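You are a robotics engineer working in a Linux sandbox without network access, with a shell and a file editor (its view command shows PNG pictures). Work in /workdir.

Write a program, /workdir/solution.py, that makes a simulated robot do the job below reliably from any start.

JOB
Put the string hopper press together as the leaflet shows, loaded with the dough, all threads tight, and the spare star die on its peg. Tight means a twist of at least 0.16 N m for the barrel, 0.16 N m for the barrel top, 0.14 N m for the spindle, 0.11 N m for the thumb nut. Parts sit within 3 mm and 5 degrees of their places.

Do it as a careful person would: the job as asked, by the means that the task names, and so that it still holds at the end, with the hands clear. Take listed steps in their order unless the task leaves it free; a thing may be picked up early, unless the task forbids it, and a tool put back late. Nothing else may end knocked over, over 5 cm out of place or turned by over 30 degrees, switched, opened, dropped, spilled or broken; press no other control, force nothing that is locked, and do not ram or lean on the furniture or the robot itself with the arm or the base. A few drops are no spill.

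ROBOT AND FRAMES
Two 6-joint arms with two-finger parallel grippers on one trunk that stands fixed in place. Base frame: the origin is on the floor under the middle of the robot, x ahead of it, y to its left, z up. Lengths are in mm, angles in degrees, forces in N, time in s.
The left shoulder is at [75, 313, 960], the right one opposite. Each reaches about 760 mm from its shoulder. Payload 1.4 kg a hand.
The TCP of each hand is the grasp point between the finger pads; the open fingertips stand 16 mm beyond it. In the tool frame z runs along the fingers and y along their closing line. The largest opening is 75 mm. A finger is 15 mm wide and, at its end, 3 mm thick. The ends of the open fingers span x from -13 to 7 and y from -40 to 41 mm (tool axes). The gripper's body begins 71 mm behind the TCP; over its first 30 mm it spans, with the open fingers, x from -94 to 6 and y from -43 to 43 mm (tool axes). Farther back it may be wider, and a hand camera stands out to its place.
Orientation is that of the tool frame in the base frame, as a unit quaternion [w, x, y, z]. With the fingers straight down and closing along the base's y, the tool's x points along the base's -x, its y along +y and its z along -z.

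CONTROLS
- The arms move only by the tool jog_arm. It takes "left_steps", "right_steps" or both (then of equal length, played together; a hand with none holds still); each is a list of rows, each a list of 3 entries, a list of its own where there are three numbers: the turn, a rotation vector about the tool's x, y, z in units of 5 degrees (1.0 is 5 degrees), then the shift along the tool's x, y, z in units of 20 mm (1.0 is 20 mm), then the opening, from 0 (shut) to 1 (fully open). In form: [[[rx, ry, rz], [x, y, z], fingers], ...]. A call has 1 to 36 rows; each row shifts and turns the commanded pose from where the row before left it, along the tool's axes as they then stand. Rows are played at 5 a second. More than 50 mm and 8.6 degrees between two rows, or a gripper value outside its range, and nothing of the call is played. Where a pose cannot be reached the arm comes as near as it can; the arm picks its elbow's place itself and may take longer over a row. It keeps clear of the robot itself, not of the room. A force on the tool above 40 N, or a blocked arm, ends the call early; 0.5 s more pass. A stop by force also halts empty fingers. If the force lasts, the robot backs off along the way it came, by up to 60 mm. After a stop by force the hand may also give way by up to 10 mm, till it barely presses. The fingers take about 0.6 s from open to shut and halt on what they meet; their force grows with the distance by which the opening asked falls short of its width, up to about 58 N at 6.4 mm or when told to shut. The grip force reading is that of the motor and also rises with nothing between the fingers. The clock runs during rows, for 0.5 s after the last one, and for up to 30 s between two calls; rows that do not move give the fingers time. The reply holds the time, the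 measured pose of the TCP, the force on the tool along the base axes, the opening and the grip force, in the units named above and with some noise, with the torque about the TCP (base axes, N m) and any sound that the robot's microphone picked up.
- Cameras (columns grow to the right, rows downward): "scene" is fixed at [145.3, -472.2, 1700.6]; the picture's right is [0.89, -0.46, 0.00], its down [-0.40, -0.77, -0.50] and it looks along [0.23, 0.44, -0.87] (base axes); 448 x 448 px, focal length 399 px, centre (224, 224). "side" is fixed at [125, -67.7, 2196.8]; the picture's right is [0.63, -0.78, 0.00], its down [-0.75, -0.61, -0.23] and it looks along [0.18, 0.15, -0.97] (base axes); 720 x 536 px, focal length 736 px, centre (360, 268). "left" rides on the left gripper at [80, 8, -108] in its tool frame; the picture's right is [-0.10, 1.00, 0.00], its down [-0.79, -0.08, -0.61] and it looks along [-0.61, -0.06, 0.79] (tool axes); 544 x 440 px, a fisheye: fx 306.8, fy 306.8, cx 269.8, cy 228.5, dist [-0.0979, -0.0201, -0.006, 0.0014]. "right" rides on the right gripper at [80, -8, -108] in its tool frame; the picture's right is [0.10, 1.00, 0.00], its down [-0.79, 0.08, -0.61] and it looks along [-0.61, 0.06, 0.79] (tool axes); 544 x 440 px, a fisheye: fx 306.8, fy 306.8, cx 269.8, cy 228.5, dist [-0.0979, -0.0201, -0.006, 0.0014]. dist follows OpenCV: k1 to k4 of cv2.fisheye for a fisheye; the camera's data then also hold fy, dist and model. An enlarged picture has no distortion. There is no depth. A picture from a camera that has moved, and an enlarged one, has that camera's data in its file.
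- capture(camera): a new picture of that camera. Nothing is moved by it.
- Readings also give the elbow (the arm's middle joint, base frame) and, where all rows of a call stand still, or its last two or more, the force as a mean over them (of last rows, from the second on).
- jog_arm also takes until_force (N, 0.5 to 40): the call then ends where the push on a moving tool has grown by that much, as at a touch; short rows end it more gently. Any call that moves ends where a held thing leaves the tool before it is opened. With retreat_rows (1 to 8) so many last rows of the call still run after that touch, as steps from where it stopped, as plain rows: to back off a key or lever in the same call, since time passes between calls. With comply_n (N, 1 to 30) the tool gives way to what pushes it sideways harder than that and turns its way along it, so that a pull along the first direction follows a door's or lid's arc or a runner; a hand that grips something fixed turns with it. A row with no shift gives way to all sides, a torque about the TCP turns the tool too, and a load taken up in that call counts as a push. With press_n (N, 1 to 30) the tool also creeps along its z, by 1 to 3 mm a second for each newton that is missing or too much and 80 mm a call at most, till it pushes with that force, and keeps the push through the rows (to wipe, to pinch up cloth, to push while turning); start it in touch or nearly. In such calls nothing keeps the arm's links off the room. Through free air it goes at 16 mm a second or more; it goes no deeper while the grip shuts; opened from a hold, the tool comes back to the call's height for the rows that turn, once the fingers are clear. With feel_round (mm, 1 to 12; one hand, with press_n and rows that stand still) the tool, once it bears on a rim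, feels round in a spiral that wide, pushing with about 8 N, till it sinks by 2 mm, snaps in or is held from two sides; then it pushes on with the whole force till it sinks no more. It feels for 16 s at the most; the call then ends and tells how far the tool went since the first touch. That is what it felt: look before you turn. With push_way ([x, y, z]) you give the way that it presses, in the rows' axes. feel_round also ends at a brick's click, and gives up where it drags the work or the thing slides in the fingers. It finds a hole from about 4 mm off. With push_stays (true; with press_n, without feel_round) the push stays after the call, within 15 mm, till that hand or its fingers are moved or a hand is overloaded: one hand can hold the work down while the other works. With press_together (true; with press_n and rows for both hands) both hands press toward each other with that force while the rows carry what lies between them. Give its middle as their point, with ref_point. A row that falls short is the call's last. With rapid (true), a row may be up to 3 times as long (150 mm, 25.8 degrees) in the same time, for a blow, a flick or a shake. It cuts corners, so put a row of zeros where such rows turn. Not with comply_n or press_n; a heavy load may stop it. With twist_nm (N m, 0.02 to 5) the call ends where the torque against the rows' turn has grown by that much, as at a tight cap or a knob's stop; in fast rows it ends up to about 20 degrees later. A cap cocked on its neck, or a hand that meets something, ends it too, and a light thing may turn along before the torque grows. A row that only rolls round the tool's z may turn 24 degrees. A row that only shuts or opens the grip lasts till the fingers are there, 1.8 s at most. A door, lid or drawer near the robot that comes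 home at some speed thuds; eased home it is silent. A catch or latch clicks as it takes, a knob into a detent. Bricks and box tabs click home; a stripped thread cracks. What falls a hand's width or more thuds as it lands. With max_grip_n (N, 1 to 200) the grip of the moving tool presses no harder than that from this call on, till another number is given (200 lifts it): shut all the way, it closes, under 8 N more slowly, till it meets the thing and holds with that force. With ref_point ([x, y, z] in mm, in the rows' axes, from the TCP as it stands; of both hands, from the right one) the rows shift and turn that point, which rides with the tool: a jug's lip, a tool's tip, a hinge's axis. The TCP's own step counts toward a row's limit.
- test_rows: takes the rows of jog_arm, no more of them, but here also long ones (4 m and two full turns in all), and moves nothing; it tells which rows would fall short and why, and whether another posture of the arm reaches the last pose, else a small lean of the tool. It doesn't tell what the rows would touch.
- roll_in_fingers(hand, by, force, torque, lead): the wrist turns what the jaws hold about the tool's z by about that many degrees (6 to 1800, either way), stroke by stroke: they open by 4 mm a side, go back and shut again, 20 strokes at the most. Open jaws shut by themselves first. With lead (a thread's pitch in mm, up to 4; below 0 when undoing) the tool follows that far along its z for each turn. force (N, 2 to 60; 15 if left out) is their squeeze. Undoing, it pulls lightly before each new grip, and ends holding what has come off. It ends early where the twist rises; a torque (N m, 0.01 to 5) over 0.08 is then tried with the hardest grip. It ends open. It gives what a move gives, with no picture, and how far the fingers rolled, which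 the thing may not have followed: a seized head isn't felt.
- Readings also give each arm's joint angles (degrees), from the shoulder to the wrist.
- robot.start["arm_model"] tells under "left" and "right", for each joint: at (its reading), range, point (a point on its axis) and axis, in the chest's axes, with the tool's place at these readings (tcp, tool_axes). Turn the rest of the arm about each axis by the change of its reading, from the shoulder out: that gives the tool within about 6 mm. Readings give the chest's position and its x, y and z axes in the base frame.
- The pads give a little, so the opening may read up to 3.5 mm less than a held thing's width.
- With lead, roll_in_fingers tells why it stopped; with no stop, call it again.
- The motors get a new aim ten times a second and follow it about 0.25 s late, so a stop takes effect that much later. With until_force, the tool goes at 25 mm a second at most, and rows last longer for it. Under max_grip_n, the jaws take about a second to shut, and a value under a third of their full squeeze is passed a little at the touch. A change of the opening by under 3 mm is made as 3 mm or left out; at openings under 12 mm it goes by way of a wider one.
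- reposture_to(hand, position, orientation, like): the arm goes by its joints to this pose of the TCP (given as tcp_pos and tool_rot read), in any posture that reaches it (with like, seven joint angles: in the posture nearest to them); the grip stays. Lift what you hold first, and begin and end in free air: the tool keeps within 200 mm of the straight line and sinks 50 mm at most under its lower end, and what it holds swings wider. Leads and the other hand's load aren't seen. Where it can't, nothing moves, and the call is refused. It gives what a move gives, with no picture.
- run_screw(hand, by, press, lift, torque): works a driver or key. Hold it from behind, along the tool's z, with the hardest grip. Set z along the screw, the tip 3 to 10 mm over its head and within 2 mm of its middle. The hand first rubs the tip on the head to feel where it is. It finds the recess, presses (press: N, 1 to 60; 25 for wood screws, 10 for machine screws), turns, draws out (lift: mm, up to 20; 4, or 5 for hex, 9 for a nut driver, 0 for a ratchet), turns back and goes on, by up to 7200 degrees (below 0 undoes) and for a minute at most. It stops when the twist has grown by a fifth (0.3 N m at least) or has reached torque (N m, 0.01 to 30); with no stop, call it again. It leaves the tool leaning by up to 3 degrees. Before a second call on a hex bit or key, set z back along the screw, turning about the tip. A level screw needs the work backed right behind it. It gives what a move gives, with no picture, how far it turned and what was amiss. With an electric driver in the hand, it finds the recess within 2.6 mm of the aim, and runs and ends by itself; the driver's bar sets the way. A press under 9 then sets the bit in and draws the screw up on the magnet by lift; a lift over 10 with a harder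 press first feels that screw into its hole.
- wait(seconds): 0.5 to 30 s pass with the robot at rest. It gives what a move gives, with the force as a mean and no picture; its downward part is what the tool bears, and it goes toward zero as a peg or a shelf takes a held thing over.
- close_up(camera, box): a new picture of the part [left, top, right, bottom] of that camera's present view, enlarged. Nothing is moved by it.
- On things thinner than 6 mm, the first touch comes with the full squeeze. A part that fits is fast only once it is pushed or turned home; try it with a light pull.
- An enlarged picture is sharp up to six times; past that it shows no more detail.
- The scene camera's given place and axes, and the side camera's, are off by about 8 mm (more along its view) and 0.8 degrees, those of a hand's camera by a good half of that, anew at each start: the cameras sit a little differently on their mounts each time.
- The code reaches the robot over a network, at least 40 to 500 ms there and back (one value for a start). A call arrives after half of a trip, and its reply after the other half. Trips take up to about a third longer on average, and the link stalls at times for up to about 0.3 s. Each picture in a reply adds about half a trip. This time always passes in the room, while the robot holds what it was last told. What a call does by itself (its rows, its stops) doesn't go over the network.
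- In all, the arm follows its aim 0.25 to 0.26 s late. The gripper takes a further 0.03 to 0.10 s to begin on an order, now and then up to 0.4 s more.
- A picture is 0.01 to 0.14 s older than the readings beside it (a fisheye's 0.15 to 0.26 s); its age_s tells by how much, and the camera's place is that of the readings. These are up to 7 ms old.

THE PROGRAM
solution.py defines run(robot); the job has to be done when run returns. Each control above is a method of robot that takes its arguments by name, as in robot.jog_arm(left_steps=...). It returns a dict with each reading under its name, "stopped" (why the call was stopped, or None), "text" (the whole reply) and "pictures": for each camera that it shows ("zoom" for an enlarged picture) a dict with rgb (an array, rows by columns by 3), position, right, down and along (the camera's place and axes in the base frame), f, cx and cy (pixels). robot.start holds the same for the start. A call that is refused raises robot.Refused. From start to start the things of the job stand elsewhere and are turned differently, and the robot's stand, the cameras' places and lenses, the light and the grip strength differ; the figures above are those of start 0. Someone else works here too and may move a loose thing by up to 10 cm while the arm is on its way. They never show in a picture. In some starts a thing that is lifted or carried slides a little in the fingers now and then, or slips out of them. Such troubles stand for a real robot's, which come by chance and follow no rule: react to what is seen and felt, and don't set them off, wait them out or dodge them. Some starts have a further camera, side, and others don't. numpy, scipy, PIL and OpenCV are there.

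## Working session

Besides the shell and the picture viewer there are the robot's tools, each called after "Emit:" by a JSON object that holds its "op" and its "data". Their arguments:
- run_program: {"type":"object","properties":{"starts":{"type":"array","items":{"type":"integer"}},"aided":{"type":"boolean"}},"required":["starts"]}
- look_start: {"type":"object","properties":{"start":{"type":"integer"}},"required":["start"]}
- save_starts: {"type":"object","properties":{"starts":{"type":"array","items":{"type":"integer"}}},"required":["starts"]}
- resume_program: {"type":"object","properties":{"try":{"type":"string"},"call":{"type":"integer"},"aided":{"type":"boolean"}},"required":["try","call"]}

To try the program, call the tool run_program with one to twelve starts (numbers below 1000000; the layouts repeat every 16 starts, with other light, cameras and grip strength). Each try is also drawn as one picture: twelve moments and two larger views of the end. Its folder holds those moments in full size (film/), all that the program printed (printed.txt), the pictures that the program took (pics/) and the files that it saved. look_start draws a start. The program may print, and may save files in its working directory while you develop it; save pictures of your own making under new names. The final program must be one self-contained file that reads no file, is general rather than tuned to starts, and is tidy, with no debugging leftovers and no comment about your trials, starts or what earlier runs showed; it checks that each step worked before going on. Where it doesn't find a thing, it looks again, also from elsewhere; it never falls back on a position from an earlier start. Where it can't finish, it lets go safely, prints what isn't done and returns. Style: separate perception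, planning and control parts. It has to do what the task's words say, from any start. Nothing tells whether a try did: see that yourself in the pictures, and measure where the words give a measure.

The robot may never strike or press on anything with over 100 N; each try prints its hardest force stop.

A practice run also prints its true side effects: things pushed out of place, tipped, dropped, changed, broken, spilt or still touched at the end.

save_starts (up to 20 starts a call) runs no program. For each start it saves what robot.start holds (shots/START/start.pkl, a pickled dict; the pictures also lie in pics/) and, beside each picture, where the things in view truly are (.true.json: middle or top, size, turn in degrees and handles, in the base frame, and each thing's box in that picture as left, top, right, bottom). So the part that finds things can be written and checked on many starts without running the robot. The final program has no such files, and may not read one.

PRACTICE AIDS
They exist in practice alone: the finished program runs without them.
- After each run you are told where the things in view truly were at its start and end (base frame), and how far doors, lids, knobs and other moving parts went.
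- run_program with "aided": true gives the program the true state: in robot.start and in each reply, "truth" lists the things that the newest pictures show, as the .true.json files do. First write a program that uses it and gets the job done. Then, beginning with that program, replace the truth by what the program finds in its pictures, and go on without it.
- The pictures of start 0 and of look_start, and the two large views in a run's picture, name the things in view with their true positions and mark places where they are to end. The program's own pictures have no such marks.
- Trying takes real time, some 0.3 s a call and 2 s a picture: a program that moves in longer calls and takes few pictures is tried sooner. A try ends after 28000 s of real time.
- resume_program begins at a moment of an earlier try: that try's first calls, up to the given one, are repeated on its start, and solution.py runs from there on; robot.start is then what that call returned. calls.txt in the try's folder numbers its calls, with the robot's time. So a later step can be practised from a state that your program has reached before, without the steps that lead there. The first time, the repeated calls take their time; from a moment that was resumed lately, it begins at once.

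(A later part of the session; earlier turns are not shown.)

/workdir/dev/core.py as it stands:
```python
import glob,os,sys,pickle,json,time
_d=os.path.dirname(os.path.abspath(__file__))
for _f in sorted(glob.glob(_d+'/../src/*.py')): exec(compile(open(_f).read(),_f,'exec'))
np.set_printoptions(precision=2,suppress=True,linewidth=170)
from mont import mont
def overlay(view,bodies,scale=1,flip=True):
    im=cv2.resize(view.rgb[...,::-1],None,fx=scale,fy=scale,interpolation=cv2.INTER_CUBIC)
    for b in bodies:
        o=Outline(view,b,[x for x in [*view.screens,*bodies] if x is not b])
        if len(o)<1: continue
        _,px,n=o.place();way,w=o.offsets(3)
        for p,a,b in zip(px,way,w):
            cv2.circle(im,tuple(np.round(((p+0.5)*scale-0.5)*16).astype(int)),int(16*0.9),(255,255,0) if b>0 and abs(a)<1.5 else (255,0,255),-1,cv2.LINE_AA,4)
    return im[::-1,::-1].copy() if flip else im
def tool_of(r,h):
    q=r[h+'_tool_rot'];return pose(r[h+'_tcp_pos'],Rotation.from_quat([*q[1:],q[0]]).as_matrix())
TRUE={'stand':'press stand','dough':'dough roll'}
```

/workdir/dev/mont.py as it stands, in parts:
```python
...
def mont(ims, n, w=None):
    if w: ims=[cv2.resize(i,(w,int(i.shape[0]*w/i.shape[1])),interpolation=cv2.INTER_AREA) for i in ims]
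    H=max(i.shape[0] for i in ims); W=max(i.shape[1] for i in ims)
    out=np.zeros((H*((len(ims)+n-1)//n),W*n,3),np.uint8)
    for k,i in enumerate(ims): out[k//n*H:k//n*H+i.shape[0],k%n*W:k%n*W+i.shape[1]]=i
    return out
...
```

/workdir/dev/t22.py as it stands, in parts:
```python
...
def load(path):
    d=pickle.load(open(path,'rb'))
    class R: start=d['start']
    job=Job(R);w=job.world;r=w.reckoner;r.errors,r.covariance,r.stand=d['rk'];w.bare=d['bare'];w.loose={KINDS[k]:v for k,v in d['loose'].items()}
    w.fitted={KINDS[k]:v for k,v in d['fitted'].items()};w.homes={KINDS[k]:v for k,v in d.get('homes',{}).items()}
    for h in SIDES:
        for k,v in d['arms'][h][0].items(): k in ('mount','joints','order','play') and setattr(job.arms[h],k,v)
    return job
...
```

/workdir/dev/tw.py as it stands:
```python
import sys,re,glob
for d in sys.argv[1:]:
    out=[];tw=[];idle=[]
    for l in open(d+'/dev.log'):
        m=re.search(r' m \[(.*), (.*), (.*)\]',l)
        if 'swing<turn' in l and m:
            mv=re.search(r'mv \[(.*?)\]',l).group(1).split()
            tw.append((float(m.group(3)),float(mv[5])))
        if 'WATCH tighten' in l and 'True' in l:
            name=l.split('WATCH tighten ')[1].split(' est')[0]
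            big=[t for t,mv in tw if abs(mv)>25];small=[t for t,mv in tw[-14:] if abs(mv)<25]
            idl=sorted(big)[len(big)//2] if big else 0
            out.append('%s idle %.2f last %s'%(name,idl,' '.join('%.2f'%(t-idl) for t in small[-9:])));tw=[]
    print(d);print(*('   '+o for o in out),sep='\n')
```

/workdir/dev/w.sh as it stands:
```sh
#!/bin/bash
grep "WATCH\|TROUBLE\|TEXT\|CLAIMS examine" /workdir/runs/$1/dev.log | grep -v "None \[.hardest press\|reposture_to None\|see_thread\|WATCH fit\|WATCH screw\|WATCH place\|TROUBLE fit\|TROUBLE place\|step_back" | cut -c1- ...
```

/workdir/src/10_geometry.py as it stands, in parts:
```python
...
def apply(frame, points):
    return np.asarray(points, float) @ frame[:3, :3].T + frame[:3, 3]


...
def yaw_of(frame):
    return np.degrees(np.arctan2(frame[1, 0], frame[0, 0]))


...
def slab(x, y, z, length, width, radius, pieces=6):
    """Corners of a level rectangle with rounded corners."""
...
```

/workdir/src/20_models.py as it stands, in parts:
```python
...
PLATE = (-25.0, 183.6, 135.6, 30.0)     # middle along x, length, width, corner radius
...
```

Emit:
{"op": "run_program", "data": {"starts": [113,115,118,140,141,142,143,144,145,146,147,148], "aided": true}}

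```text
start 113: the program ran to its end; ended at 1562 s after 777 calls; force stops 0; side effects: none; picture: runs/081_start113/film.png
truly, at the start (base frame, mm): press stand middle [513.0, 50.0, 761.0], turned -79.0 degrees; brass die middle [312.0, 243.0, 735.0], turned -87.0 degrees; star die middle [307.0, 348.0, 735.0], turned -87.0 degrees; dough roll middle [386.0, 327.0, 751.0], turned -103.0 degrees; piston middle [303.0, -156.0, 736.0], turned -88.0 degrees; cross handle middle [380.0, -203.0, 731.0], turned -88.0 degrees; barrel middle [457.0, -150.0, 765.0], turned -88.0 degrees; barrel top middle [432.0, 233.0, 742.0], turned 72.0 degrees; spindle middle [462.0, -255.0, 769.0], turned -88.0 degrees; thumb nut middle [307.0, -261.0, 736.0], turned -88.0 degrees; parts tray middle [380.0, -213.0, 733.0], turned -88.0 degrees; parts tray middle [374.0, 306.0, 727.0], turned -87.0 degrees; leaflet middle [720.0, 109.0, 853.0], turned -92.0 degrees
truly, at the end (base frame, mm): press stand middle [339.0, 35.0, 761.0], turned -88.0 degrees; brass die middle [340.0, 10.0, 800.0], turned -122.0 degrees; star die middle [335.0, 100.0, 741.0], turned 166.0 degrees; dough roll middle [341.0, 9.0, 829.0], turned -154.0 degrees; piston middle [340.0, 10.0, 868.0], turned -70.0 degrees; cross handle middle [339.0, 11.0, 961.0], turned -163.0 degrees; barrel middle [340.0, 11.0, 831.0], turned 1.0 degrees; barrel top middle [340.0, 11.0, 880.0], turned 95.0 degrees; spindle middle [340.0, 11.0, 927.0], turned 15.0 degrees; thumb nut middle [340.0, 11.0, 974.0], turned -40.0 degrees; parts tray middle [374.0, 306.0, 727.0], turned -87.0 degrees; parts tray middle [380.0, -213.0, 733.0], turned -88.0 degrees; yellow t-shirt middle [432.0, 650.0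, 742.0], its own corners (two of the hem, then the upper outer ends) [[381.0, 627.0, 723.0], [436.0, 656.0, 722.0], [465.0, 588.0, 721.0], [388.0, 765.0, 721.0]], the middle of its top edge [478.0, 685.0, 722.0], 22% lying open
The press is together, and the star die is on its peg.
calls 777 real 2071s

start 115: the program ran to its end; ended at 1714 s after 1005 calls; force stops 0; side effects: none; picture: runs/081_start115/film.png
truly, at the start (base frame, mm): press stand middle [533.0, 50.0, 761.0], turned -33.0 degrees; brass die middle [496.0, 263.0, 735.0], turned -86.0 degrees; star die middle [488.0, 367.0, 735.0], turned -86.0 degrees; dough roll middle [564.0, 280.0, 751.0], turned -79.0 degrees; piston middle [434.0, -164.0, 736.0], turned -88.0 degrees; cross handle middle [511.0, -210.0, 731.0], turned -88.0 degrees; barrel middle [589.0, -157.0, 765.0], turned -88.0 degrees; barrel top middle [652.0, 296.0, 742.0], turned -42.0 degrees; spindle middle [594.0, -262.0, 769.0], turned -88.0 degrees; thumb nut middle [439.0, -269.0, 736.0], turned -88.0 degrees; yellow t-shirt middle [582.0, 650.0, 742.0], its own corners (two of the hem, then the upper outer ends) [[531.0, 626.0, 723.0], [586.0, 656.0, 722.0], [615.0, 588.0, 721.0], [538.0, 765.0, 721.0]], the middle of its top edge [628.0, 685.0, 722.0], 22% lying open; parts tray middle [556.0, 328.0, 727.0], turned -86.0 degrees
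truly, at the end (base frame, mm): press stand middle [462.0, 26.0, 761.0], turned -39.0 degrees; brass die middle [481.0, 10.0, 800.0], turned -115.0 degrees; star die middle [412.0, 67.0, 741.0], turned -128.0 degrees; dough roll middle [480.0, 12.0, 829.0], turned -111.0 degrees; piston middle [482.0, 11.0, 868.0], turned -71.0 degrees; cross handle middle [481.0, 11.0, 961.0], turned -160.0 degrees; barrel middle [481.0, 11.0, 831.0], turned -37.0 degrees; barrel top middle [481.0, 11.0, 880.0], turned -62.0 degrees; spindle middle [481.0, 11.0, 927.0], turned -75.0 degrees; thumb nut middle [481.0, 11.0, 974.0], turned -34.0 degrees; parts tray middle [556.0, 328.0, 727.0], turned -86.0 degrees; parts tray middle [512.0, -220.0, 733.0], turned -88.0 degrees; yellow t-shirt middle [582.0, 650.0, 742.0], its own corners (two of the hem, then the upper outer ends) [[531.0, 626.0, 723.0], [586.0, 656.0, 722.0], [615.0, 588.0, 721.0], [538.0, 765.0, 721.0]], the middle of its top edge [628.0, 685.0, 722.0], 22% lying open
Attempt 1 to fit the barrel top failed: a move was stopped: stopped in row 4 (left hand): the held thing left the tool; the commanded pose is now the measured one.
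Attempt 1 to fit the spindle failed: a move was stopped: stopped in row 6 (right hand): the held thing left the tool; the commanded pose is now the measured one.
Attempt 1 to fit the cross handle failed: the cross handle does not go in.
The press is together, and the star die is on its peg.
calls 1005 real 2334s

start 118: the program ran to its end; ended at 1464 s after 758 calls; force stops 0; side effects: none; picture: runs/081_start118/film.png
truly, at the start (base frame, mm): press stand middle [500.0, 110.0, 761.0], turned 93.0 degrees; brass die middle [412.0, 320.0, 735.0], turned -89.0 degrees; star die middle [411.0, 425.0, 735.0], turned -89.0 degrees; dough roll middle [561.0, 414.0, 751.0], turned -116.0 degrees; piston middle [393.0, -106.0, 736.0], turned -88.0 degrees; cross handle middle [469.0, -153.0, 731.0], turned -88.0 degrees; barrel middle [547.0, -101.0, 765.0], turned -88.0 degrees; barrel top middle [514.0, 323.0, 742.0], turned -18.0 degrees; spindle middle [550.0, -206.0, 769.0], turned -88.0 degrees; thumb nut middle [395.0, -211.0, 736.0], turned -88.0 degrees; parts tray middle [477.0, 381.0, 727.0], turned -89.0 degrees; parts tray middle [469.0, -163.0, 733.0], turned -88.0 degrees
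truly, at the end (base frame, mm): press stand middle [378.0, 71.0, 761.0], turned 105.0 degrees; brass die middle [371.0, 94.0, 800.0], turned -124.0 degrees; star die middle [394.0, 9.0, 741.0], turned -146.0 degrees; dough roll middle [373.0, 94.0, 829.0], turned -126.0 degrees; piston middle [371.0, 95.0, 868.0], turned -71.0 degrees; cross handle middle [371.0, 95.0, 961.0], turned -113.0 degrees; barrel middle [371.0, 95.0, 831.0], turned -13.0 degrees; barrel top middle [371.0, 95.0, 880.0], turned 7.0 degrees; spindle middle [371.0, 95.0, 927.0], turned -22.0 degrees; thumb nut middle [371.0, 95.0, 974.0], turned -43.0 degrees; parts tray middle [477.0, 381.0, 727.0], turned -89.0 degrees; parts tray middle [469.0, -163.0, 733.0], turned -88.0 degrees; yellow t-shirt middle [532.0, 700.0, 742.0], its own corners (two of the hem, then the upper outer ends) [[481.0, 676.0, 723.0], [536.0, 706.0, 722.0], [565.0, 638.0, 721.0], [488.0, 815.0, 721.0]], the middle of its top edge [578.0, 735.0, 722.0], 22% lying open
Attempt 1 to fit the dough failed: a move was stopped: stopped in row 6 (left hand): the held thing left the tool; the commanded pose is now the measured one.
The press is together, and the star die is on its peg.
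calls 758 real 2014s

start 140: the program ran to its end; ended at 1467 s after 725 calls; force stops 0; side effects: none; picture: runs/081_start140/film.png
truly, at the start (base frame, mm): press stand middle [497.0, 54.0, 761.0], turned 124.0 degrees; brass die middle [365.0, 255.0, 735.0], turned -90.0 degrees; star die middle [365.0, 360.0, 735.0], turned -90.0 degrees; dough roll middle [523.0, 376.0, 751.0], turned 178.0 degrees; piston middle [353.0, -154.0, 736.0], turned -93.0 degrees; cross handle middle [425.0, -208.0, 731.0], turned -93.0 degrees; barrel middle [508.0, -163.0, 765.0], turned -93.0 degrees; barrel top middle [485.0, 255.0, 742.0], turned -90.0 degrees; spindle middle [502.0, -268.0, 769.0], turned -93.0 degrees; thumb nut middle [347.0, -258.0, 736.0], turned -93.0 degrees; parts tray middle [424.0, -218.0, 733.0], turned -93.0 degrees; parts tray middle [430.0, 315.0, 727.0], turned -90.0 degrees
truly, at the end (base frame, mm): press stand middle [378.0, 42.0, 761.0], turned 132.0 degrees; brass die middle [362.0, 61.0, 800.0], turned -120.0 degrees; star die middle [421.0, -5.0, 741.0], turned -142.0 degrees; dough roll middle [363.0, 59.0, 829.0], turned 133.0 degrees; piston middle [362.0, 59.0, 868.0], turned -70.0 degrees; cross handle middle [361.0, 61.0, 961.0], turned -92.0 degrees; barrel middle [362.0, 60.0, 831.0], turned -2.0 degrees; barrel top middle [362.0, 60.0, 880.0], turned -64.0 degrees; spindle middle [362.0, 60.0, 927.0], turned -2.0 degrees; thumb nut middle [362.0, 60.0, 974.0], turned -22.0 degrees; parts tray middle [430.0, 315.0, 727.0], turned -90.0 degrees; parts tray middle [424.0, -218.0, 733.0], turned -93.0 degrees; yellow t-shirt middle [482.0, 650.0, 742.0], its own corners (two of the hem, then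 the upper outer ends) [[431.0, 627.0, 723.0], [486.0, 656.0, 722.0], [515.0, 588.0, 721.0], [438.0, 765.0, 721.0]], the middle of its top edge [528.0, 685.0, 722.0], 22% lying open
The press is together, and the star die is on its peg.
calls 725 real 2039s

start 141: the program ran to its end; ended at 1409 s after 706 calls; force stops 0; side effects: none; picture: runs/081_start141/film.png
truly, at the start (base frame, mm): press stand middle [530.0, -40.0, 761.0], turned 172.0 degrees; brass die middle [370.0, 173.0, 735.0], turned -92.0 degrees; star die middle [374.0, 278.0, 735.0], turned -92.0 degrees; dough roll middle [471.0, 287.0, 751.0], turned -19.0 degrees; piston middle [332.0, -216.0, 736.0], turned -92.0 degrees; cross handle middle [405.0, -269.0, 731.0], turned -92.0 degrees; barrel middle [487.0, -222.0, 765.0], turned -92.0 degrees; barrel top middle [543.0, 153.0, 742.0], turned -124.0 degrees; spindle middle [483.0, -327.0, 769.0], turned -92.0 degrees; thumb nut middle [328.0, -321.0, 736.0], turned -92.0 degrees; parts tray middle [405.0, -279.0, 733.0], turned -92.0 degrees; yellow t-shirt middle [482.0, 550.0, 742.0], its own corners (two of the hem, then the upper outer ends) [[431.0, 527.0, 723.0], [486.0, 556.0, 722.0], [515.0, 488.0, 721.0], [438.0, 665.0, 721.0]], the middle of its top edge [527.0, 585.0, 722.0], 22% lying open; parts tray middle [437.0, 231.0, 727.0], turned -92.0 degrees
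truly, at the end (base frame, mm): press stand middle [374.0, -34.0, 761.0], turned 176.0 degrees; brass die middle [349.0, -33.0, 800.0], turned -119.0 degrees; star die middle [437.0, -39.0, 741.0], turned -130.0 degrees; dough roll middle [347.0, -34.0, 829.0], turned -67.0 degrees; piston middle [349.0, -32.0, 868.0], turned -91.0 degrees; cross handle middle [349.0, -33.0, 961.0], turned -164.0 degrees; barrel middle [349.0, -33.0, 831.0], turned 0.0 degrees; barrel top middle [349.0, -33.0, 880.0], turned -101.0 degrees; spindle middle [349.0, -33.0, 927.0], turned 14.0 degrees; thumb nut middle [349.0, -33.0, 974.0], turned 9.0 degrees; parts tray middle [405.0, -279.0, 733.0], turned -92.0 degrees; yellow t-shirt middle [482.0, 550.0, 742.0], its own corners (two of the hem, then the upper outer ends) [[431.0, 527.0, 723.0], [486.0, 556.0, 722.0], [515.0, 488.0, 721.0], [438.0, 665.0, 721.0]], the middle of its top edge [527.0, 585.0, 722.0], 22% lying open; parts tray middle [437.0, 231.0, 727.0], turned -92.0 degrees
Attempt 1 to fit the piston failed: a move was stopped: stopped in row 4 (right hand): the held thing left the tool; the commanded pose is now the measured one.
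The press is together, and the star die is on its peg.
calls 706 real 1945s

start 142: the program ran to its end; ended at 1532 s after 815 calls; force stops 0; side effects: none; picture: runs/081_start142/film.png
truly, at the start (base frame, mm): press stand middle [543.0, 121.0, 761.0], turned -176.0 degrees; brass die middle [439.0, 294.0, 735.0], turned -88.0 degrees; star die middle [435.0, 399.0, 735.0], turned -88.0 degrees; dough roll middle [508.0, 376.0, 751.0], turned 164.0 degrees; piston middle [398.0, -116.0, 736.0], turned -89.0 degrees; cross handle middle [474.0, -165.0, 731.0], turned -89.0 degrees; barrel middle [553.0, -114.0, 765.0], turned -89.0 degrees; barrel top middle [586.0, 316.0, 742.0], turned 177.0 degrees; spindle middle [555.0, -219.0, 769.0], turned -89.0 degrees; thumb nut middle [400.0, -221.0, 736.0], turned -89.0 degrees; parts tray middle [502.0, 357.0, 727.0], turned -88.0 degrees; parts tray middle [474.0, -175.0, 733.0], turned -89.0 degrees
truly, at the end (base frame, mm): press stand middle [408.0, 58.0, 761.0], turned -167.0 degrees; brass die middle [384.0, 52.0, 800.0], turned -124.0 degrees; star die middle [470.0, 73.0, 741.0], turned -117.0 degrees; dough roll middle [386.0, 52.0, 829.0], turned 115.0 degrees; piston middle [384.0, 53.0, 868.0], turned -70.0 degrees; cross handle middle [384.0, 53.0, 961.0], turned -104.0 degrees; barrel middle [383.0, 52.0, 831.0], turned -2.0 degrees; barrel top middle [383.0, 52.0, 880.0], turned -165.0 degrees; spindle middle [383.0, 52.0, 927.0], turned -13.0 degrees; thumb nut middle [383.0, 52.0, 974.0], turned -20.0 degrees; parts tray middle [502.0, 357.0, 727.0], turned -88.0 degrees; parts tray middle [474.0, -175.0, 733.0], turned -89.0 degrees; yellow t-shirt middle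 [532.0, 700.0, 742.0], its own corners (two of the hem, then the upper outer ends) [[481.0, 676.0, 723.0], [536.0, 706.0, 722.0], [565.0, 638.0, 721.0], [488.0, 815.0, 721.0]], the middle of its top edge [578.0, 735.0, 722.0], 22% lying open
The press is together, and the star die is on its peg.
calls 815 real 2101s

start 143: the program ran to its end; ended at 1477 s after 712 calls; force stops 0; side effects: none; picture: runs/081_start143/film.png
truly, at the start (base frame, mm): press stand middle [529.0, 29.0, 761.0], turned 8.0 degrees; brass die middle [357.0, 268.0, 735.0], turned -89.0 degrees; star die middle [355.0, 373.0, 735.0], turned -89.0 degrees; dough roll middle [465.0, 353.0, 751.0], turned 18.0 degrees; piston middle [339.0, -168.0, 736.0], turned -86.0 degrees; cross handle middle [417.0, -212.0, 731.0], turned -86.0 degrees; barrel middle [494.0, -157.0, 765.0], turned -86.0 degrees; barrel top middle [477.0, 270.0, 742.0], turned -89.0 degrees; spindle middle [501.0, -262.0, 769.0], turned -86.0 degrees; thumb nut middle [346.0, -272.0, 736.0], turned -86.0 degrees; parts tray middle [418.0, -222.0, 733.0], turned -86.0 degrees; parts tray middle [421.0, 329.0, 727.0], turned -89.0 degrees
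truly, at the end (base frame, mm): press stand middle [362.0, -5.0, 761.0], turned 5.0 degrees; brass die middle [387.0, -3.0, 800.0], turned -125.0 degrees; star die middle [298.0, -11.0, 741.0], turned 126.0 degrees; dough roll middle [385.0, -3.0, 829.0], turned -34.0 degrees; piston middle [388.0, -3.0, 868.0], turned -67.0 degrees; cross handle middle [387.0, -3.0, 961.0], turned -175.0 degrees; barrel middle [387.0, -3.0, 831.0], turned 0.0 degrees; barrel top middle [387.0, -3.0, 880.0], turned -78.0 degrees; spindle middle [387.0, -3.0, 927.0], turned 4.0 degrees; thumb nut middle [387.0, -3.0, 974.0], turned 12.0 degrees; parts tray middle [421.0, 329.0, 727.0], turned -89.0 degrees; parts tray middle [418.0, -222.0, 733.0], turned -86.0 degrees; yellow t-shirt middle [482.0, 650.0, 742.0], its own corners (two of the hem, then the upper outer ends) [[431.0, 627.0, 723.0], [486.0, 656.0, 722.0], [515.0, 588.0, 721.0], [438.0, 765.0, 721.0]], the middle of its top edge [528.0, 685.0, 722.0], 22% lying open
The press is together, and the star die is on its peg.
calls 712 real 2024s

start 144: the program ran to its end; ended at 1318 s after 697 calls; force stops 0; side effects: none; picture: runs/081_start144/film.png
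truly, at the start (base frame, mm): press stand middle [520.0, 114.0, 761.0], turned 172.0 degrees; brass die middle [444.0, 320.0, 735.0], turned -93.0 degrees; star die middle [449.0, 424.0, 735.0], turned -93.0 degrees; dough roll middle [569.0, 418.0, 751.0], turned -93.0 degrees; piston middle [403.0, -112.0, 736.0], turned -83.0 degrees; cross handle middle [483.0, -152.0, 731.0], turned -83.0 degrees; barrel middle [556.0, -93.0, 765.0], turned -83.0 degrees; barrel top middle [590.0, 335.0, 742.0], turned -64.0 degrees; spindle middle [569.0, -197.0, 769.0], turned -83.0 degrees; thumb nut middle [416.0, -216.0, 736.0], turned -83.0 degrees; parts tray middle [512.0, 376.0, 727.0], turned -93.0 degrees; yellow t-shirt middle [532.0, 700.0, 742.0], its own corners (two of the hem, then the upper outer ends) [[481.0, 676.0, 723.0], [536.0, 706.0, 722.0], [565.0, 638.0, 721.0], [488.0, 815.0, 721.0]], the middle of its top edge [578.0, 735.0, 722.0], 22% lying open; parts tray middle [484.0, -162.0, 733.0], turned -83.0 degrees
truly, at the end (base frame, mm): press stand middle [401.0, 72.0, 761.0], turned 173.0 degrees; brass die middle [376.0, 75.0, 800.0], turned -133.0 degrees; star die middle [465.0, 64.0, 741.0], turned -140.0 degrees; dough roll middle [378.0, 75.0, 829.0], turned -139.0 degrees; piston middle [376.0, 75.0, 868.0], turned -60.0 degrees; cross handle middle [376.0, 75.0, 961.0], turned -97.0 degrees; barrel middle [376.0, 75.0, 831.0], turned 4.0 degrees; barrel top middle [376.0, 75.0, 880.0], turned -44.0 degrees; spindle middle [376.0, 75.0, 927.0], turned -8.0 degrees; thumb nut middle [376.0, 75.0, 974.0], turned -28.0 degrees; parts tray middle [512.0, 376.0, 727.0], turned -93.0 degrees; parts tray middle [484.0, -162.0, 733.0], turned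 -83.0 degrees; yellow t-shirt middle [532.0, 700.0, 742.0], its own corners (two of the hem, then the upper outer ends) [[481.0, 676.0, 723.0], [536.0, 706.0, 722.0], [565.0, 638.0, 721.0], [488.0, 815.0, 721.0]], the middle of its top edge [578.0, 735.0, 722.0], 22% lying open
Attempt 1 to fit the dough failed: the dough is not as it was.
The press is together, and the star die is on its peg.
calls 697 real 1893s

start 145: the program ran to its end; ended at 1340 s after 705 calls; force stops 0; side effects: none; picture: runs/081_start145/film.png
truly, at the start (base frame, mm): press stand middle [513.0, 50.0, 761.0], turned -79.0 degrees; brass die middle [312.0, 243.0, 735.0], turned -87.0 degrees; star die middle [307.0, 348.0, 735.0], turned -87.0 degrees; dough roll middle [386.0, 327.0, 751.0], turned -103.0 degrees; piston middle [303.0, -156.0, 736.0], turned -88.0 degrees; cross handle middle [380.0, -203.0, 731.0], turned -88.0 degrees; barrel middle [457.0, -150.0, 765.0], turned -88.0 degrees; barrel top middle [432.0, 233.0, 742.0], turned 72.0 degrees; spindle middle [462.0, -255.0, 769.0], turned -88.0 degrees; thumb nut middle [307.0, -261.0, 736.0], turned -88.0 degrees; parts tray middle [374.0, 306.0, 727.0], turned -87.0 degrees; parts tray middle [380.0, -213.0, 733.0], turned -88.0 degrees; leaflet middle [720.0, 109.0, 853.0], turned -92.0 degrees
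truly, at the end (base frame, mm): press stand middle [318.0, 32.0, 761.0], turned -90.0 degrees; brass die middle [318.0, 7.0, 800.0], turned -125.0 degrees; star die middle [318.0, 97.0, 741.0], turned -47.0 degrees; dough roll middle [320.0, 6.0, 829.0], turned -155.0 degrees; piston middle [319.0, 7.0, 868.0], turned -61.0 degrees; cross handle middle [318.0, 7.0, 961.0], turned -85.0 degrees; barrel middle [318.0, 7.0, 831.0], turned 2.0 degrees; barrel top middle [318.0, 7.0, 880.0], turned 87.0 degrees; spindle middle [318.0, 7.0, 927.0], turned 9.0 degrees; thumb nut middle [318.0, 7.0, 974.0], turned -27.0 degrees; parts tray middle [374.0, 306.0, 727.0], turned -87.0 degrees; parts tray middle [380.0, -213.0, 733.0], turned -88.0 degrees; yellow t-shirt middle [432.0, 650.0, 742.0], its own corners (two of the hem, then the upper outer ends) [[381.0, 627.0, 723.0], [436.0, 656.0, 722.0], [465.0, 588.0, 721.0], [388.0, 765.0, 721.0]], the middle of its top edge [478.0, 685.0, 722.0], 22% lying open
The press is together, and the star die is on its peg.
calls 705 real 1914s

start 146: the program ran to its end; ended at 1478 s after 790 calls; force stops 0; side effects: none; picture: runs/081_start146/film.png
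truly, at the start (base frame, mm): press stand middle [490.0, 51.0, 761.0], turned 75.0 degrees; brass die middle [410.0, 252.0, 735.0], turned -91.0 degrees; star die middle [411.0, 357.0, 735.0], turned -91.0 degrees; dough roll middle [603.0, 370.0, 751.0], turned 15.0 degrees; piston middle [386.0, -156.0, 736.0], turned -92.0 degrees; cross handle middle [459.0, -208.0, 731.0], turned -92.0 degrees; barrel middle [541.0, -160.0, 765.0], turned -92.0 degrees; barrel top middle [563.0, 277.0, 742.0], turned 123.0 degrees; spindle middle [538.0, -265.0, 769.0], turned -92.0 degrees; thumb nut middle [383.0, -260.0, 736.0], turned -92.0 degrees; parts tray middle [459.0, -218.0, 733.0], turned -92.0 degrees; parts tray middle [476.0, 311.0, 727.0], turned -91.0 degrees; yellow t-shirt middle [532.0, 650.0, 742.0], its own corners (two of the hem, then the upper outer ends) [[481.0, 626.0, 723.0], [536.0, 656.0, 722.0], [565.0, 588.0, 721.0], [488.0, 765.0, 721.0]], the middle of its top edge [578.0, 685.0, 722.0], 22% lying open
truly, at the end (base frame, mm): press stand middle [402.0, 38.0, 761.0], turned 75.0 degrees; brass die middle [408.0, 63.0, 800.0], turned -121.0 degrees; star die middle [385.0, -23.0, 741.0], turned -164.0 degrees; dough roll middle [410.0, 61.0, 829.0], turned -29.0 degrees; piston middle [409.0, 62.0, 868.0], turned -69.0 degrees; cross handle middle [409.0, 62.0, 961.0], turned -115.0 degrees; barrel middle [409.0, 62.0, 831.0], turned -1.0 degrees; barrel top middle [409.0, 62.0, 880.0], turned 141.0 degrees; spindle middle [409.0, 62.0, 927.0], turned -26.0 degrees; thumb nut middle [409.0, 62.0, 974.0], turned -23.0 degrees; parts tray middle [476.0, 311.0, 727.0], turned -91.0 degrees; parts tray middle [459.0, -218.0, 733.0], turned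 -92.0 degrees
The press is together, and the star die is on its peg.
calls 790 real 1979s

start 147: the program ran to its end; ended at 2179 s after 1316 calls; force stops 0; side effects: none; picture: runs/081_start147/film.png
truly, at the start (base frame, mm): press stand middle [533.0, 50.0, 761.0], turned -33.0 degrees; brass die middle [496.0, 263.0, 735.0], turned -86.0 degrees; star die middle [488.0, 367.0, 735.0], turned -86.0 degrees; dough roll middle [564.0, 280.0, 751.0], turned -79.0 degrees; piston middle [434.0, -164.0, 736.0], turned -88.0 degrees; cross handle middle [511.0, -210.0, 731.0], turned -88.0 degrees; barrel middle [589.0, -157.0, 765.0], turned -88.0 degrees; barrel top middle [652.0, 296.0, 742.0], turned -42.0 degrees; spindle middle [594.0, -262.0, 769.0], turned -88.0 degrees; thumb nut middle [439.0, -269.0, 736.0], turned -88.0 degrees; parts tray middle [512.0, -220.0, 733.0], turned -88.0 degrees; parts tray middle [556.0, 328.0, 727.0], turned -86.0 degrees
truly, at the end (base frame, mm): press stand middle [533.0, 49.0, 761.0], turned -33.0 degrees; brass die middle [554.0, 35.0, 800.0], turned -105.0 degrees; star die middle [479.0, 84.0, 741.0], turned -117.0 degrees; dough roll middle [556.0, 36.0, 829.0], turned -103.0 degrees; piston middle [555.0, 36.0, 868.0], turned -64.0 degrees; cross handle middle [554.0, 36.0, 961.0], turned -171.0 degrees; barrel middle [554.0, 36.0, 831.0], turned -79.0 degrees; barrel top middle [554.0, 36.0, 880.0], turned -53.0 degrees; spindle middle [554.0, 36.0, 927.0], turned -86.0 degrees; thumb nut middle [554.0, 36.0, 974.0], turned -143.0 degrees; parts tray middle [556.0, 328.0, 727.0], turned -86.0 degrees; parts tray middle [512.0, -220.0, 733.0], turned -88.0 degrees; yellow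 t-shirt middle [582.0, 650.0, 742.0], its own corners (two of the hem, then the upper outer ends) [[531.0, 626.0, 723.0], [586.0, 656.0, 722.0], [615.0, 588.0, 721.0], [538.0, 765.0, 721.0]], the middle of its top edge [628.0, 685.0, 722.0], 22% lying open
Attempt 1 to fit the barrel failed: the barrel is not as it was.
Attempt 1 to fit the cross handle failed: the cross handle does not go in.
The press is together, and the star die is on its peg.
calls 1316 real 3079s

start 148: the program ran to its end; ended at 1336 s after 715 calls; force stops 0; side effects: none; picture: runs/081_start148/film.png
truly, at the start (base frame, mm): press stand middle [437.0, 146.0, 761.0], turned 25.0 degrees; brass die middle [367.0, 351.0, 735.0], turned -89.0 degrees; star die middle [366.0, 456.0, 735.0], turned -89.0 degrees; dough roll middle [430.0, 410.0, 751.0], turned -108.0 degrees; piston middle [365.0, -53.0, 736.0], turned -90.0 degrees; cross handle middle [440.0, -104.0, 731.0], turned -90.0 degrees; barrel middle [520.0, -54.0, 765.0], turned -90.0 degrees; barrel top middle [526.0, 357.0, 742.0], turned -63.0 degrees; spindle middle [519.0, -159.0, 769.0], turned -90.0 degrees; thumb nut middle [364.0, -158.0, 736.0], turned -90.0 degrees; parts tray middle [440.0, -114.0, 733.0], turned -90.0 degrees; parts tray middle [431.0, 412.0, 727.0], turned -89.0 degrees
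truly, at the end (base frame, mm): press stand middle [360.0, 143.0, 761.0], turned 38.0 degrees; brass die middle [380.0, 159.0, 800.0], turned -151.0 degrees; star die middle [309.0, 104.0, 741.0], turned -67.0 degrees; dough roll middle [381.0, 157.0, 829.0], turned -147.0 degrees; piston middle [380.0, 158.0, 868.0], turned -66.0 degrees; cross handle middle [380.0, 159.0, 961.0], turned -39.0 degrees; barrel middle [380.0, 159.0, 831.0], turned -17.0 degrees; barrel top middle [380.0, 159.0, 880.0], turned -33.0 degrees; spindle middle [380.0, 159.0, 927.0], turned -39.0 degrees; thumb nut middle [380.0, 159.0, 974.0], turned -11.0 degrees; parts tray middle [429.0, 412.0, 727.0], turned -90.0 degrees; parts tray middle [440.0, -114.0, 733.0], turned -90.0 degrees; yellow t-shirt middle [482.0, 750.0, 742.0], its own corners (two of the hem, then the upper outer ends) [[431.0, 727.0, 723.0], [486.0, 756.0, 722.0], [514.0, 688.0, 721.0], [438.0, 865.0, 721.0]], the middle of its top edge [527.0, 785.0, 722.0], 22% lying open
Attempt 1 to fit the star die failed: the fingers did not close on the star die.
Attempt 2 to fit the star die failed: the star die is not as it was.
The press is together, and the star die is on its peg.
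calls 715 real 1937s
```

```bash
cd /workdir; cat src/*.py > solution.py; python3 dev/tw.py runs/081_start147 | cut -c1-170; python3 dev/tw.py runs/081_start115 | cut -c1-170; dev/w.sh 081_start147 130 | head -14; echo; dev/w.sh 081_start147 130 | grep -i handle; echo; dev/w.sh 081_start148 150 | head -18
```

```text
runs/081_start147
   barrel idle 0.07 last 0.13 0.18 0.20 0.23 0.22 0.24 0.27 0.27 -0.11
   barrel top idle 0.07 last 0.14 0.21 0.17 0.21 0.23 0.24 0.27 0.29 -0.10
   spindle idle 0.10 last 0.15 0.17 0.19 0.18 0.22 0.21 0.32 0.25 -0.12
   thumb nut idle 0.06 last 0.14 0.06 0.16 0.17 0.31 0.24 0.30 0.36 -0.11
runs/081_start115
   barrel idle 0.05 last 0.19 0.25 0.20 0.26 0.29 0.27 0.30 0.34 0.04
   barrel top idle 0.10 last 0.23 0.22 0.24 0.23 0.22 0.28 0.23 0.35 -0.10
   spindle idle 0.07 last 0.14 0.20 0.19 0.21 0.23 0.24 0.25 0.33 0.01
   thumb nut idle 0.06 last 0.13 0.19 0.21 0.26 0.28 0.27 0.29 0.36 0.00
[22] WATCH learn_arm None  None 
[52] WATCH learn_arm None  None 
[58] WATCH prepare None  None 
[58] WATCH draw_stand_near None  None 
[70] WATCH take star die  off [  8. 281.] z 28 yaw -53 tilt 0 stand [554.  36.] -33 
[73] WATCH bring star die  off [4. 8.] z 42 yaw -84 tilt 0 stand [554.  36.] -33 -22.66318447848469
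[92] WATCH put_in star die  off [-0. -1.] z 20 yaw -84 tilt 0 stand [554.  36.] -33 
[95] WATCH confirm star die est z 19.8 off [-0. -1.] z 20 yaw -84 tilt 0 stand [554.  36.] -33 
[108] WATCH take brass die  off [-57. 227.] z 30 yaw -53 tilt 0 stand [554.  36.] -33 
[111] WATCH bring brass die  off [0. 3.] z 96 yaw -72 tilt 0 stand [554.  36.] -33 -24.291063172803497
[124] WATCH put_in brass die  off [ 0. -1.] z 87 yaw -72 tilt 0 stand [554.  36.] -33 
[127] WATCH confirm brass die est z 79.0 off [ 0. -1.] z 79 yaw -72 tilt 0 stand [554.  36.] -33 
[143] TROUBLE take barrel the barrel is not as it was ([589.0, -157.0, 765.0], [724.0, 806.0], -88.0, 0)
[150] CLAIMS examine barrel 0.89 lean 0 bearing 0 at [ 592. -137.  707.] ([589.0, -157.0, 765.0], [724.0, 806.0], -88.0, 0)

[670] WATCH plan_righting cross handle right lean 0 grasp 83 0 release [ 456. -141.  723.] -105 0 left 0
[683] WATCH take cross handle  off [ -45. -246.] z 17 yaw -55 tilt 1 stand [554.  35.] -33 
[695] WATCH put_back cross handle  off [-115. -195.] z 4 yaw 129 tilt 0 stand [554.  35.] -33 
[699] CLAIMS examine cross handle 0.97 lean 0 bearing 0 at [ 454. -149.  724.] ([439.0, -160.0, 731.0], [724.0, 739.0], 96.0, 0)
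[699] WATCH locate cross handle  off [-115. -195.] z 4 yaw 129 tilt 0 stand [554.  35.] -33 
[713] WATCH take cross handle  off [-115. -195.] z 18 yaw 129 tilt 0 stand [554.  35.] -33 
[716] WATCH bring cross handle  off [-2. -2.] z 265 yaw -143 tilt 0 stand [554.  35.] -33 7.500000006610961
[862] TROUBLE put_in cross handle the cross handle does not go in ([554.0, 36.0, 972.0], [964.0, 980.0], 177.0, 0)
[867] WATCH bring cross handle  off [1. 1.] z 271 yaw -142 tilt 1 stand [554.  35.] -33 7.984747671461745
[984] WATCH put_in cross handle  off [0. 1.] z 238 yaw -148 tilt 0 stand [554.  35.] -33 
[987] WATCH confirm cross handle est z 234.0 off [0. 1.] z 234 yaw -146 tilt 0 stand [554.  35.] -33 

[16] WATCH learn_arm None  None 
[44] WATCH learn_arm None  None 
[50] WATCH prepare None  None 
[68] WATCH drag_stand None  None 
[68] WATCH draw_stand_near None  None 
[78] TROUBLE take star die the fingers did not close on the star die ([438.0, 449.0, 725.0], [724.0, 727.0], 57.0, 0)
[85] TROUBLE take star die the star die is not as it was ([438.0, 449.0, 725.0], [724.0, 727.0], 57.0, 0)
[98] CLAIMS examine star die 0.63 lean 0 bearing 0 at [415. 462. 725.] ([438.0, 449.0, 725.0], [724.0, 727.0], 57.0, 0)
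[98] WATCH locate star die  off [129. 345.] z 4 yaw 19 tilt 0 stand [380. 158.] 38 
[134] WATCH take star die  off [130. 344.] z 13 yaw 18 tilt 0 stand [380. 158.] 38 
[137] WATCH bring star die  off [-1.  4.] z 39 yaw -104 tilt 0 stand [380. 158.] 38 -83.08261665124851
[144] WATCH put_in star die  off [-0.  0.] z 19 yaw -105 tilt 2 stand [380. 158.] 38 
[147] WATCH confirm star die est z 19.8 off [-0.  0.] z 20 yaw -105 tilt 0 stand [380. 158.] 38 
[156] WATCH take brass die  off [-18. 191.] z 30 yaw -124 tilt 0 stand [380. 158.] 38 
[159] WATCH bring brass die  off [1. 1.] z 96 yaw 172 tilt 1 stand [380. 158.] 38 -22.986464447171453
[192] WATCH put_in brass die  off [ 0. -0.] z 86 yaw 171 tilt 1 stand [380. 158.] 38 
[195] WATCH confirm brass die est z 79.0 off [ 0. -0.] z 79 yaw 171 tilt 0 stand [380. 158.] 38 
[210] WATCH take barrel  off [ 139. -212.] z 15 yaw -128 tilt 0 stand [380. 158.] 38 
```

```bash
cd /workdir/dev; sed -n 1,25p t22.py; cat > t47.py <<'E'
from t22 import *
ims=[]
for run in ('081_start147','081_start115','081_start146','081_start148'):
    f=sorted(glob.glob(f'/workdir/runs/{run}/cp*_prepare_.pkl'))[0];d=pickle.load(open(f,'rb'))
    b=d['bare'];st=d['rk'][2];im=cv2.resize(np.dstack([b*150]*3).astype(np.uint8),None,fx=3,fy=3,interpolation=cv2.INTER_NEAREST)
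    x,l,w,c=PLATE;rim=apply(st,np.array(slab(x,0,0,l,w,c,3)))[:,:2]
    cv2.polylines(im,[((rim-(120,-560))/5*3)[:,::-1].astype(np.int32)],True,(0,0,255));print(run,st[:3,3].round(),round(yaw_of(st)))
    ims.append(im[::-1,::-1].copy())
cv2.imwrite('/tmp/m.png',mont(ims,2))
E
python3 t47.py; ls ../runs/081_start147/pics | grep "left.png\|right.png" | head -12 | tr '\n' ' '
```

```text
from core import *
KINDS={k.name:k for k in (STAND,*PARTS)}
def load(path):
    d=pickle.load(open(path,'rb'))
    class R: start=d['start']
    job=Job(R);w=job.world;r=w.reckoner;r.errors,r.covariance,r.stand=d['rk'];w.bare=d['bare'];w.loose={KINDS[k]:v for k,v in d['loose'].items()}
    w.fitted={KINDS[k]:v for k,v in d['fitted'].items()};w.homes={KINDS[k]:v for k,v in d.get('homes',{}).items()}
    for h in SIDES:
        for k,v in d['arms'][h][0].items(): k in ('mount','joints','order','play') and setattr(job.arms[h],k,v)
    return job
if __name__=='__main__':
    job=load('/workdir/runs/056_start35/cp0628_take_top.pkl');w=job.world
    a=job.arms['left'];print(a.chain.low,a.chain.high)
    print({k.name:v.round() for k,v in w.homes.items()})
    for arm in job.arms.values():
      for place in w.level_places(TOP):
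        print(arm.side,place.round(),round(norm((place-arm.foot)[:2])))
        for dy in (-120,-105,-90,-60,0,60,90,105,120):
            ok=[t for t in range(-60,66,5) if rate_posture(w,arm,place+UP*26,outward(arm,place)+dy,t,75,35,TOP)<np.inf]
            print('  ',dy,ok and (min(ok),max(ok)),end='')
        print()
081_start147 [574.  74. 720.] -30
081_start115 [570.  60. 720.] -31
081_start146 [486.  80. 719.] 76
081_start148 [449. 170. 718.] 27
000_left.png 000_right.png 007_left.png 031_left.png 035_left.png 043_right.png 059_right.png 061_right.png 069_right.png 073_right.png 1027_left.png 1049_left.png 
```

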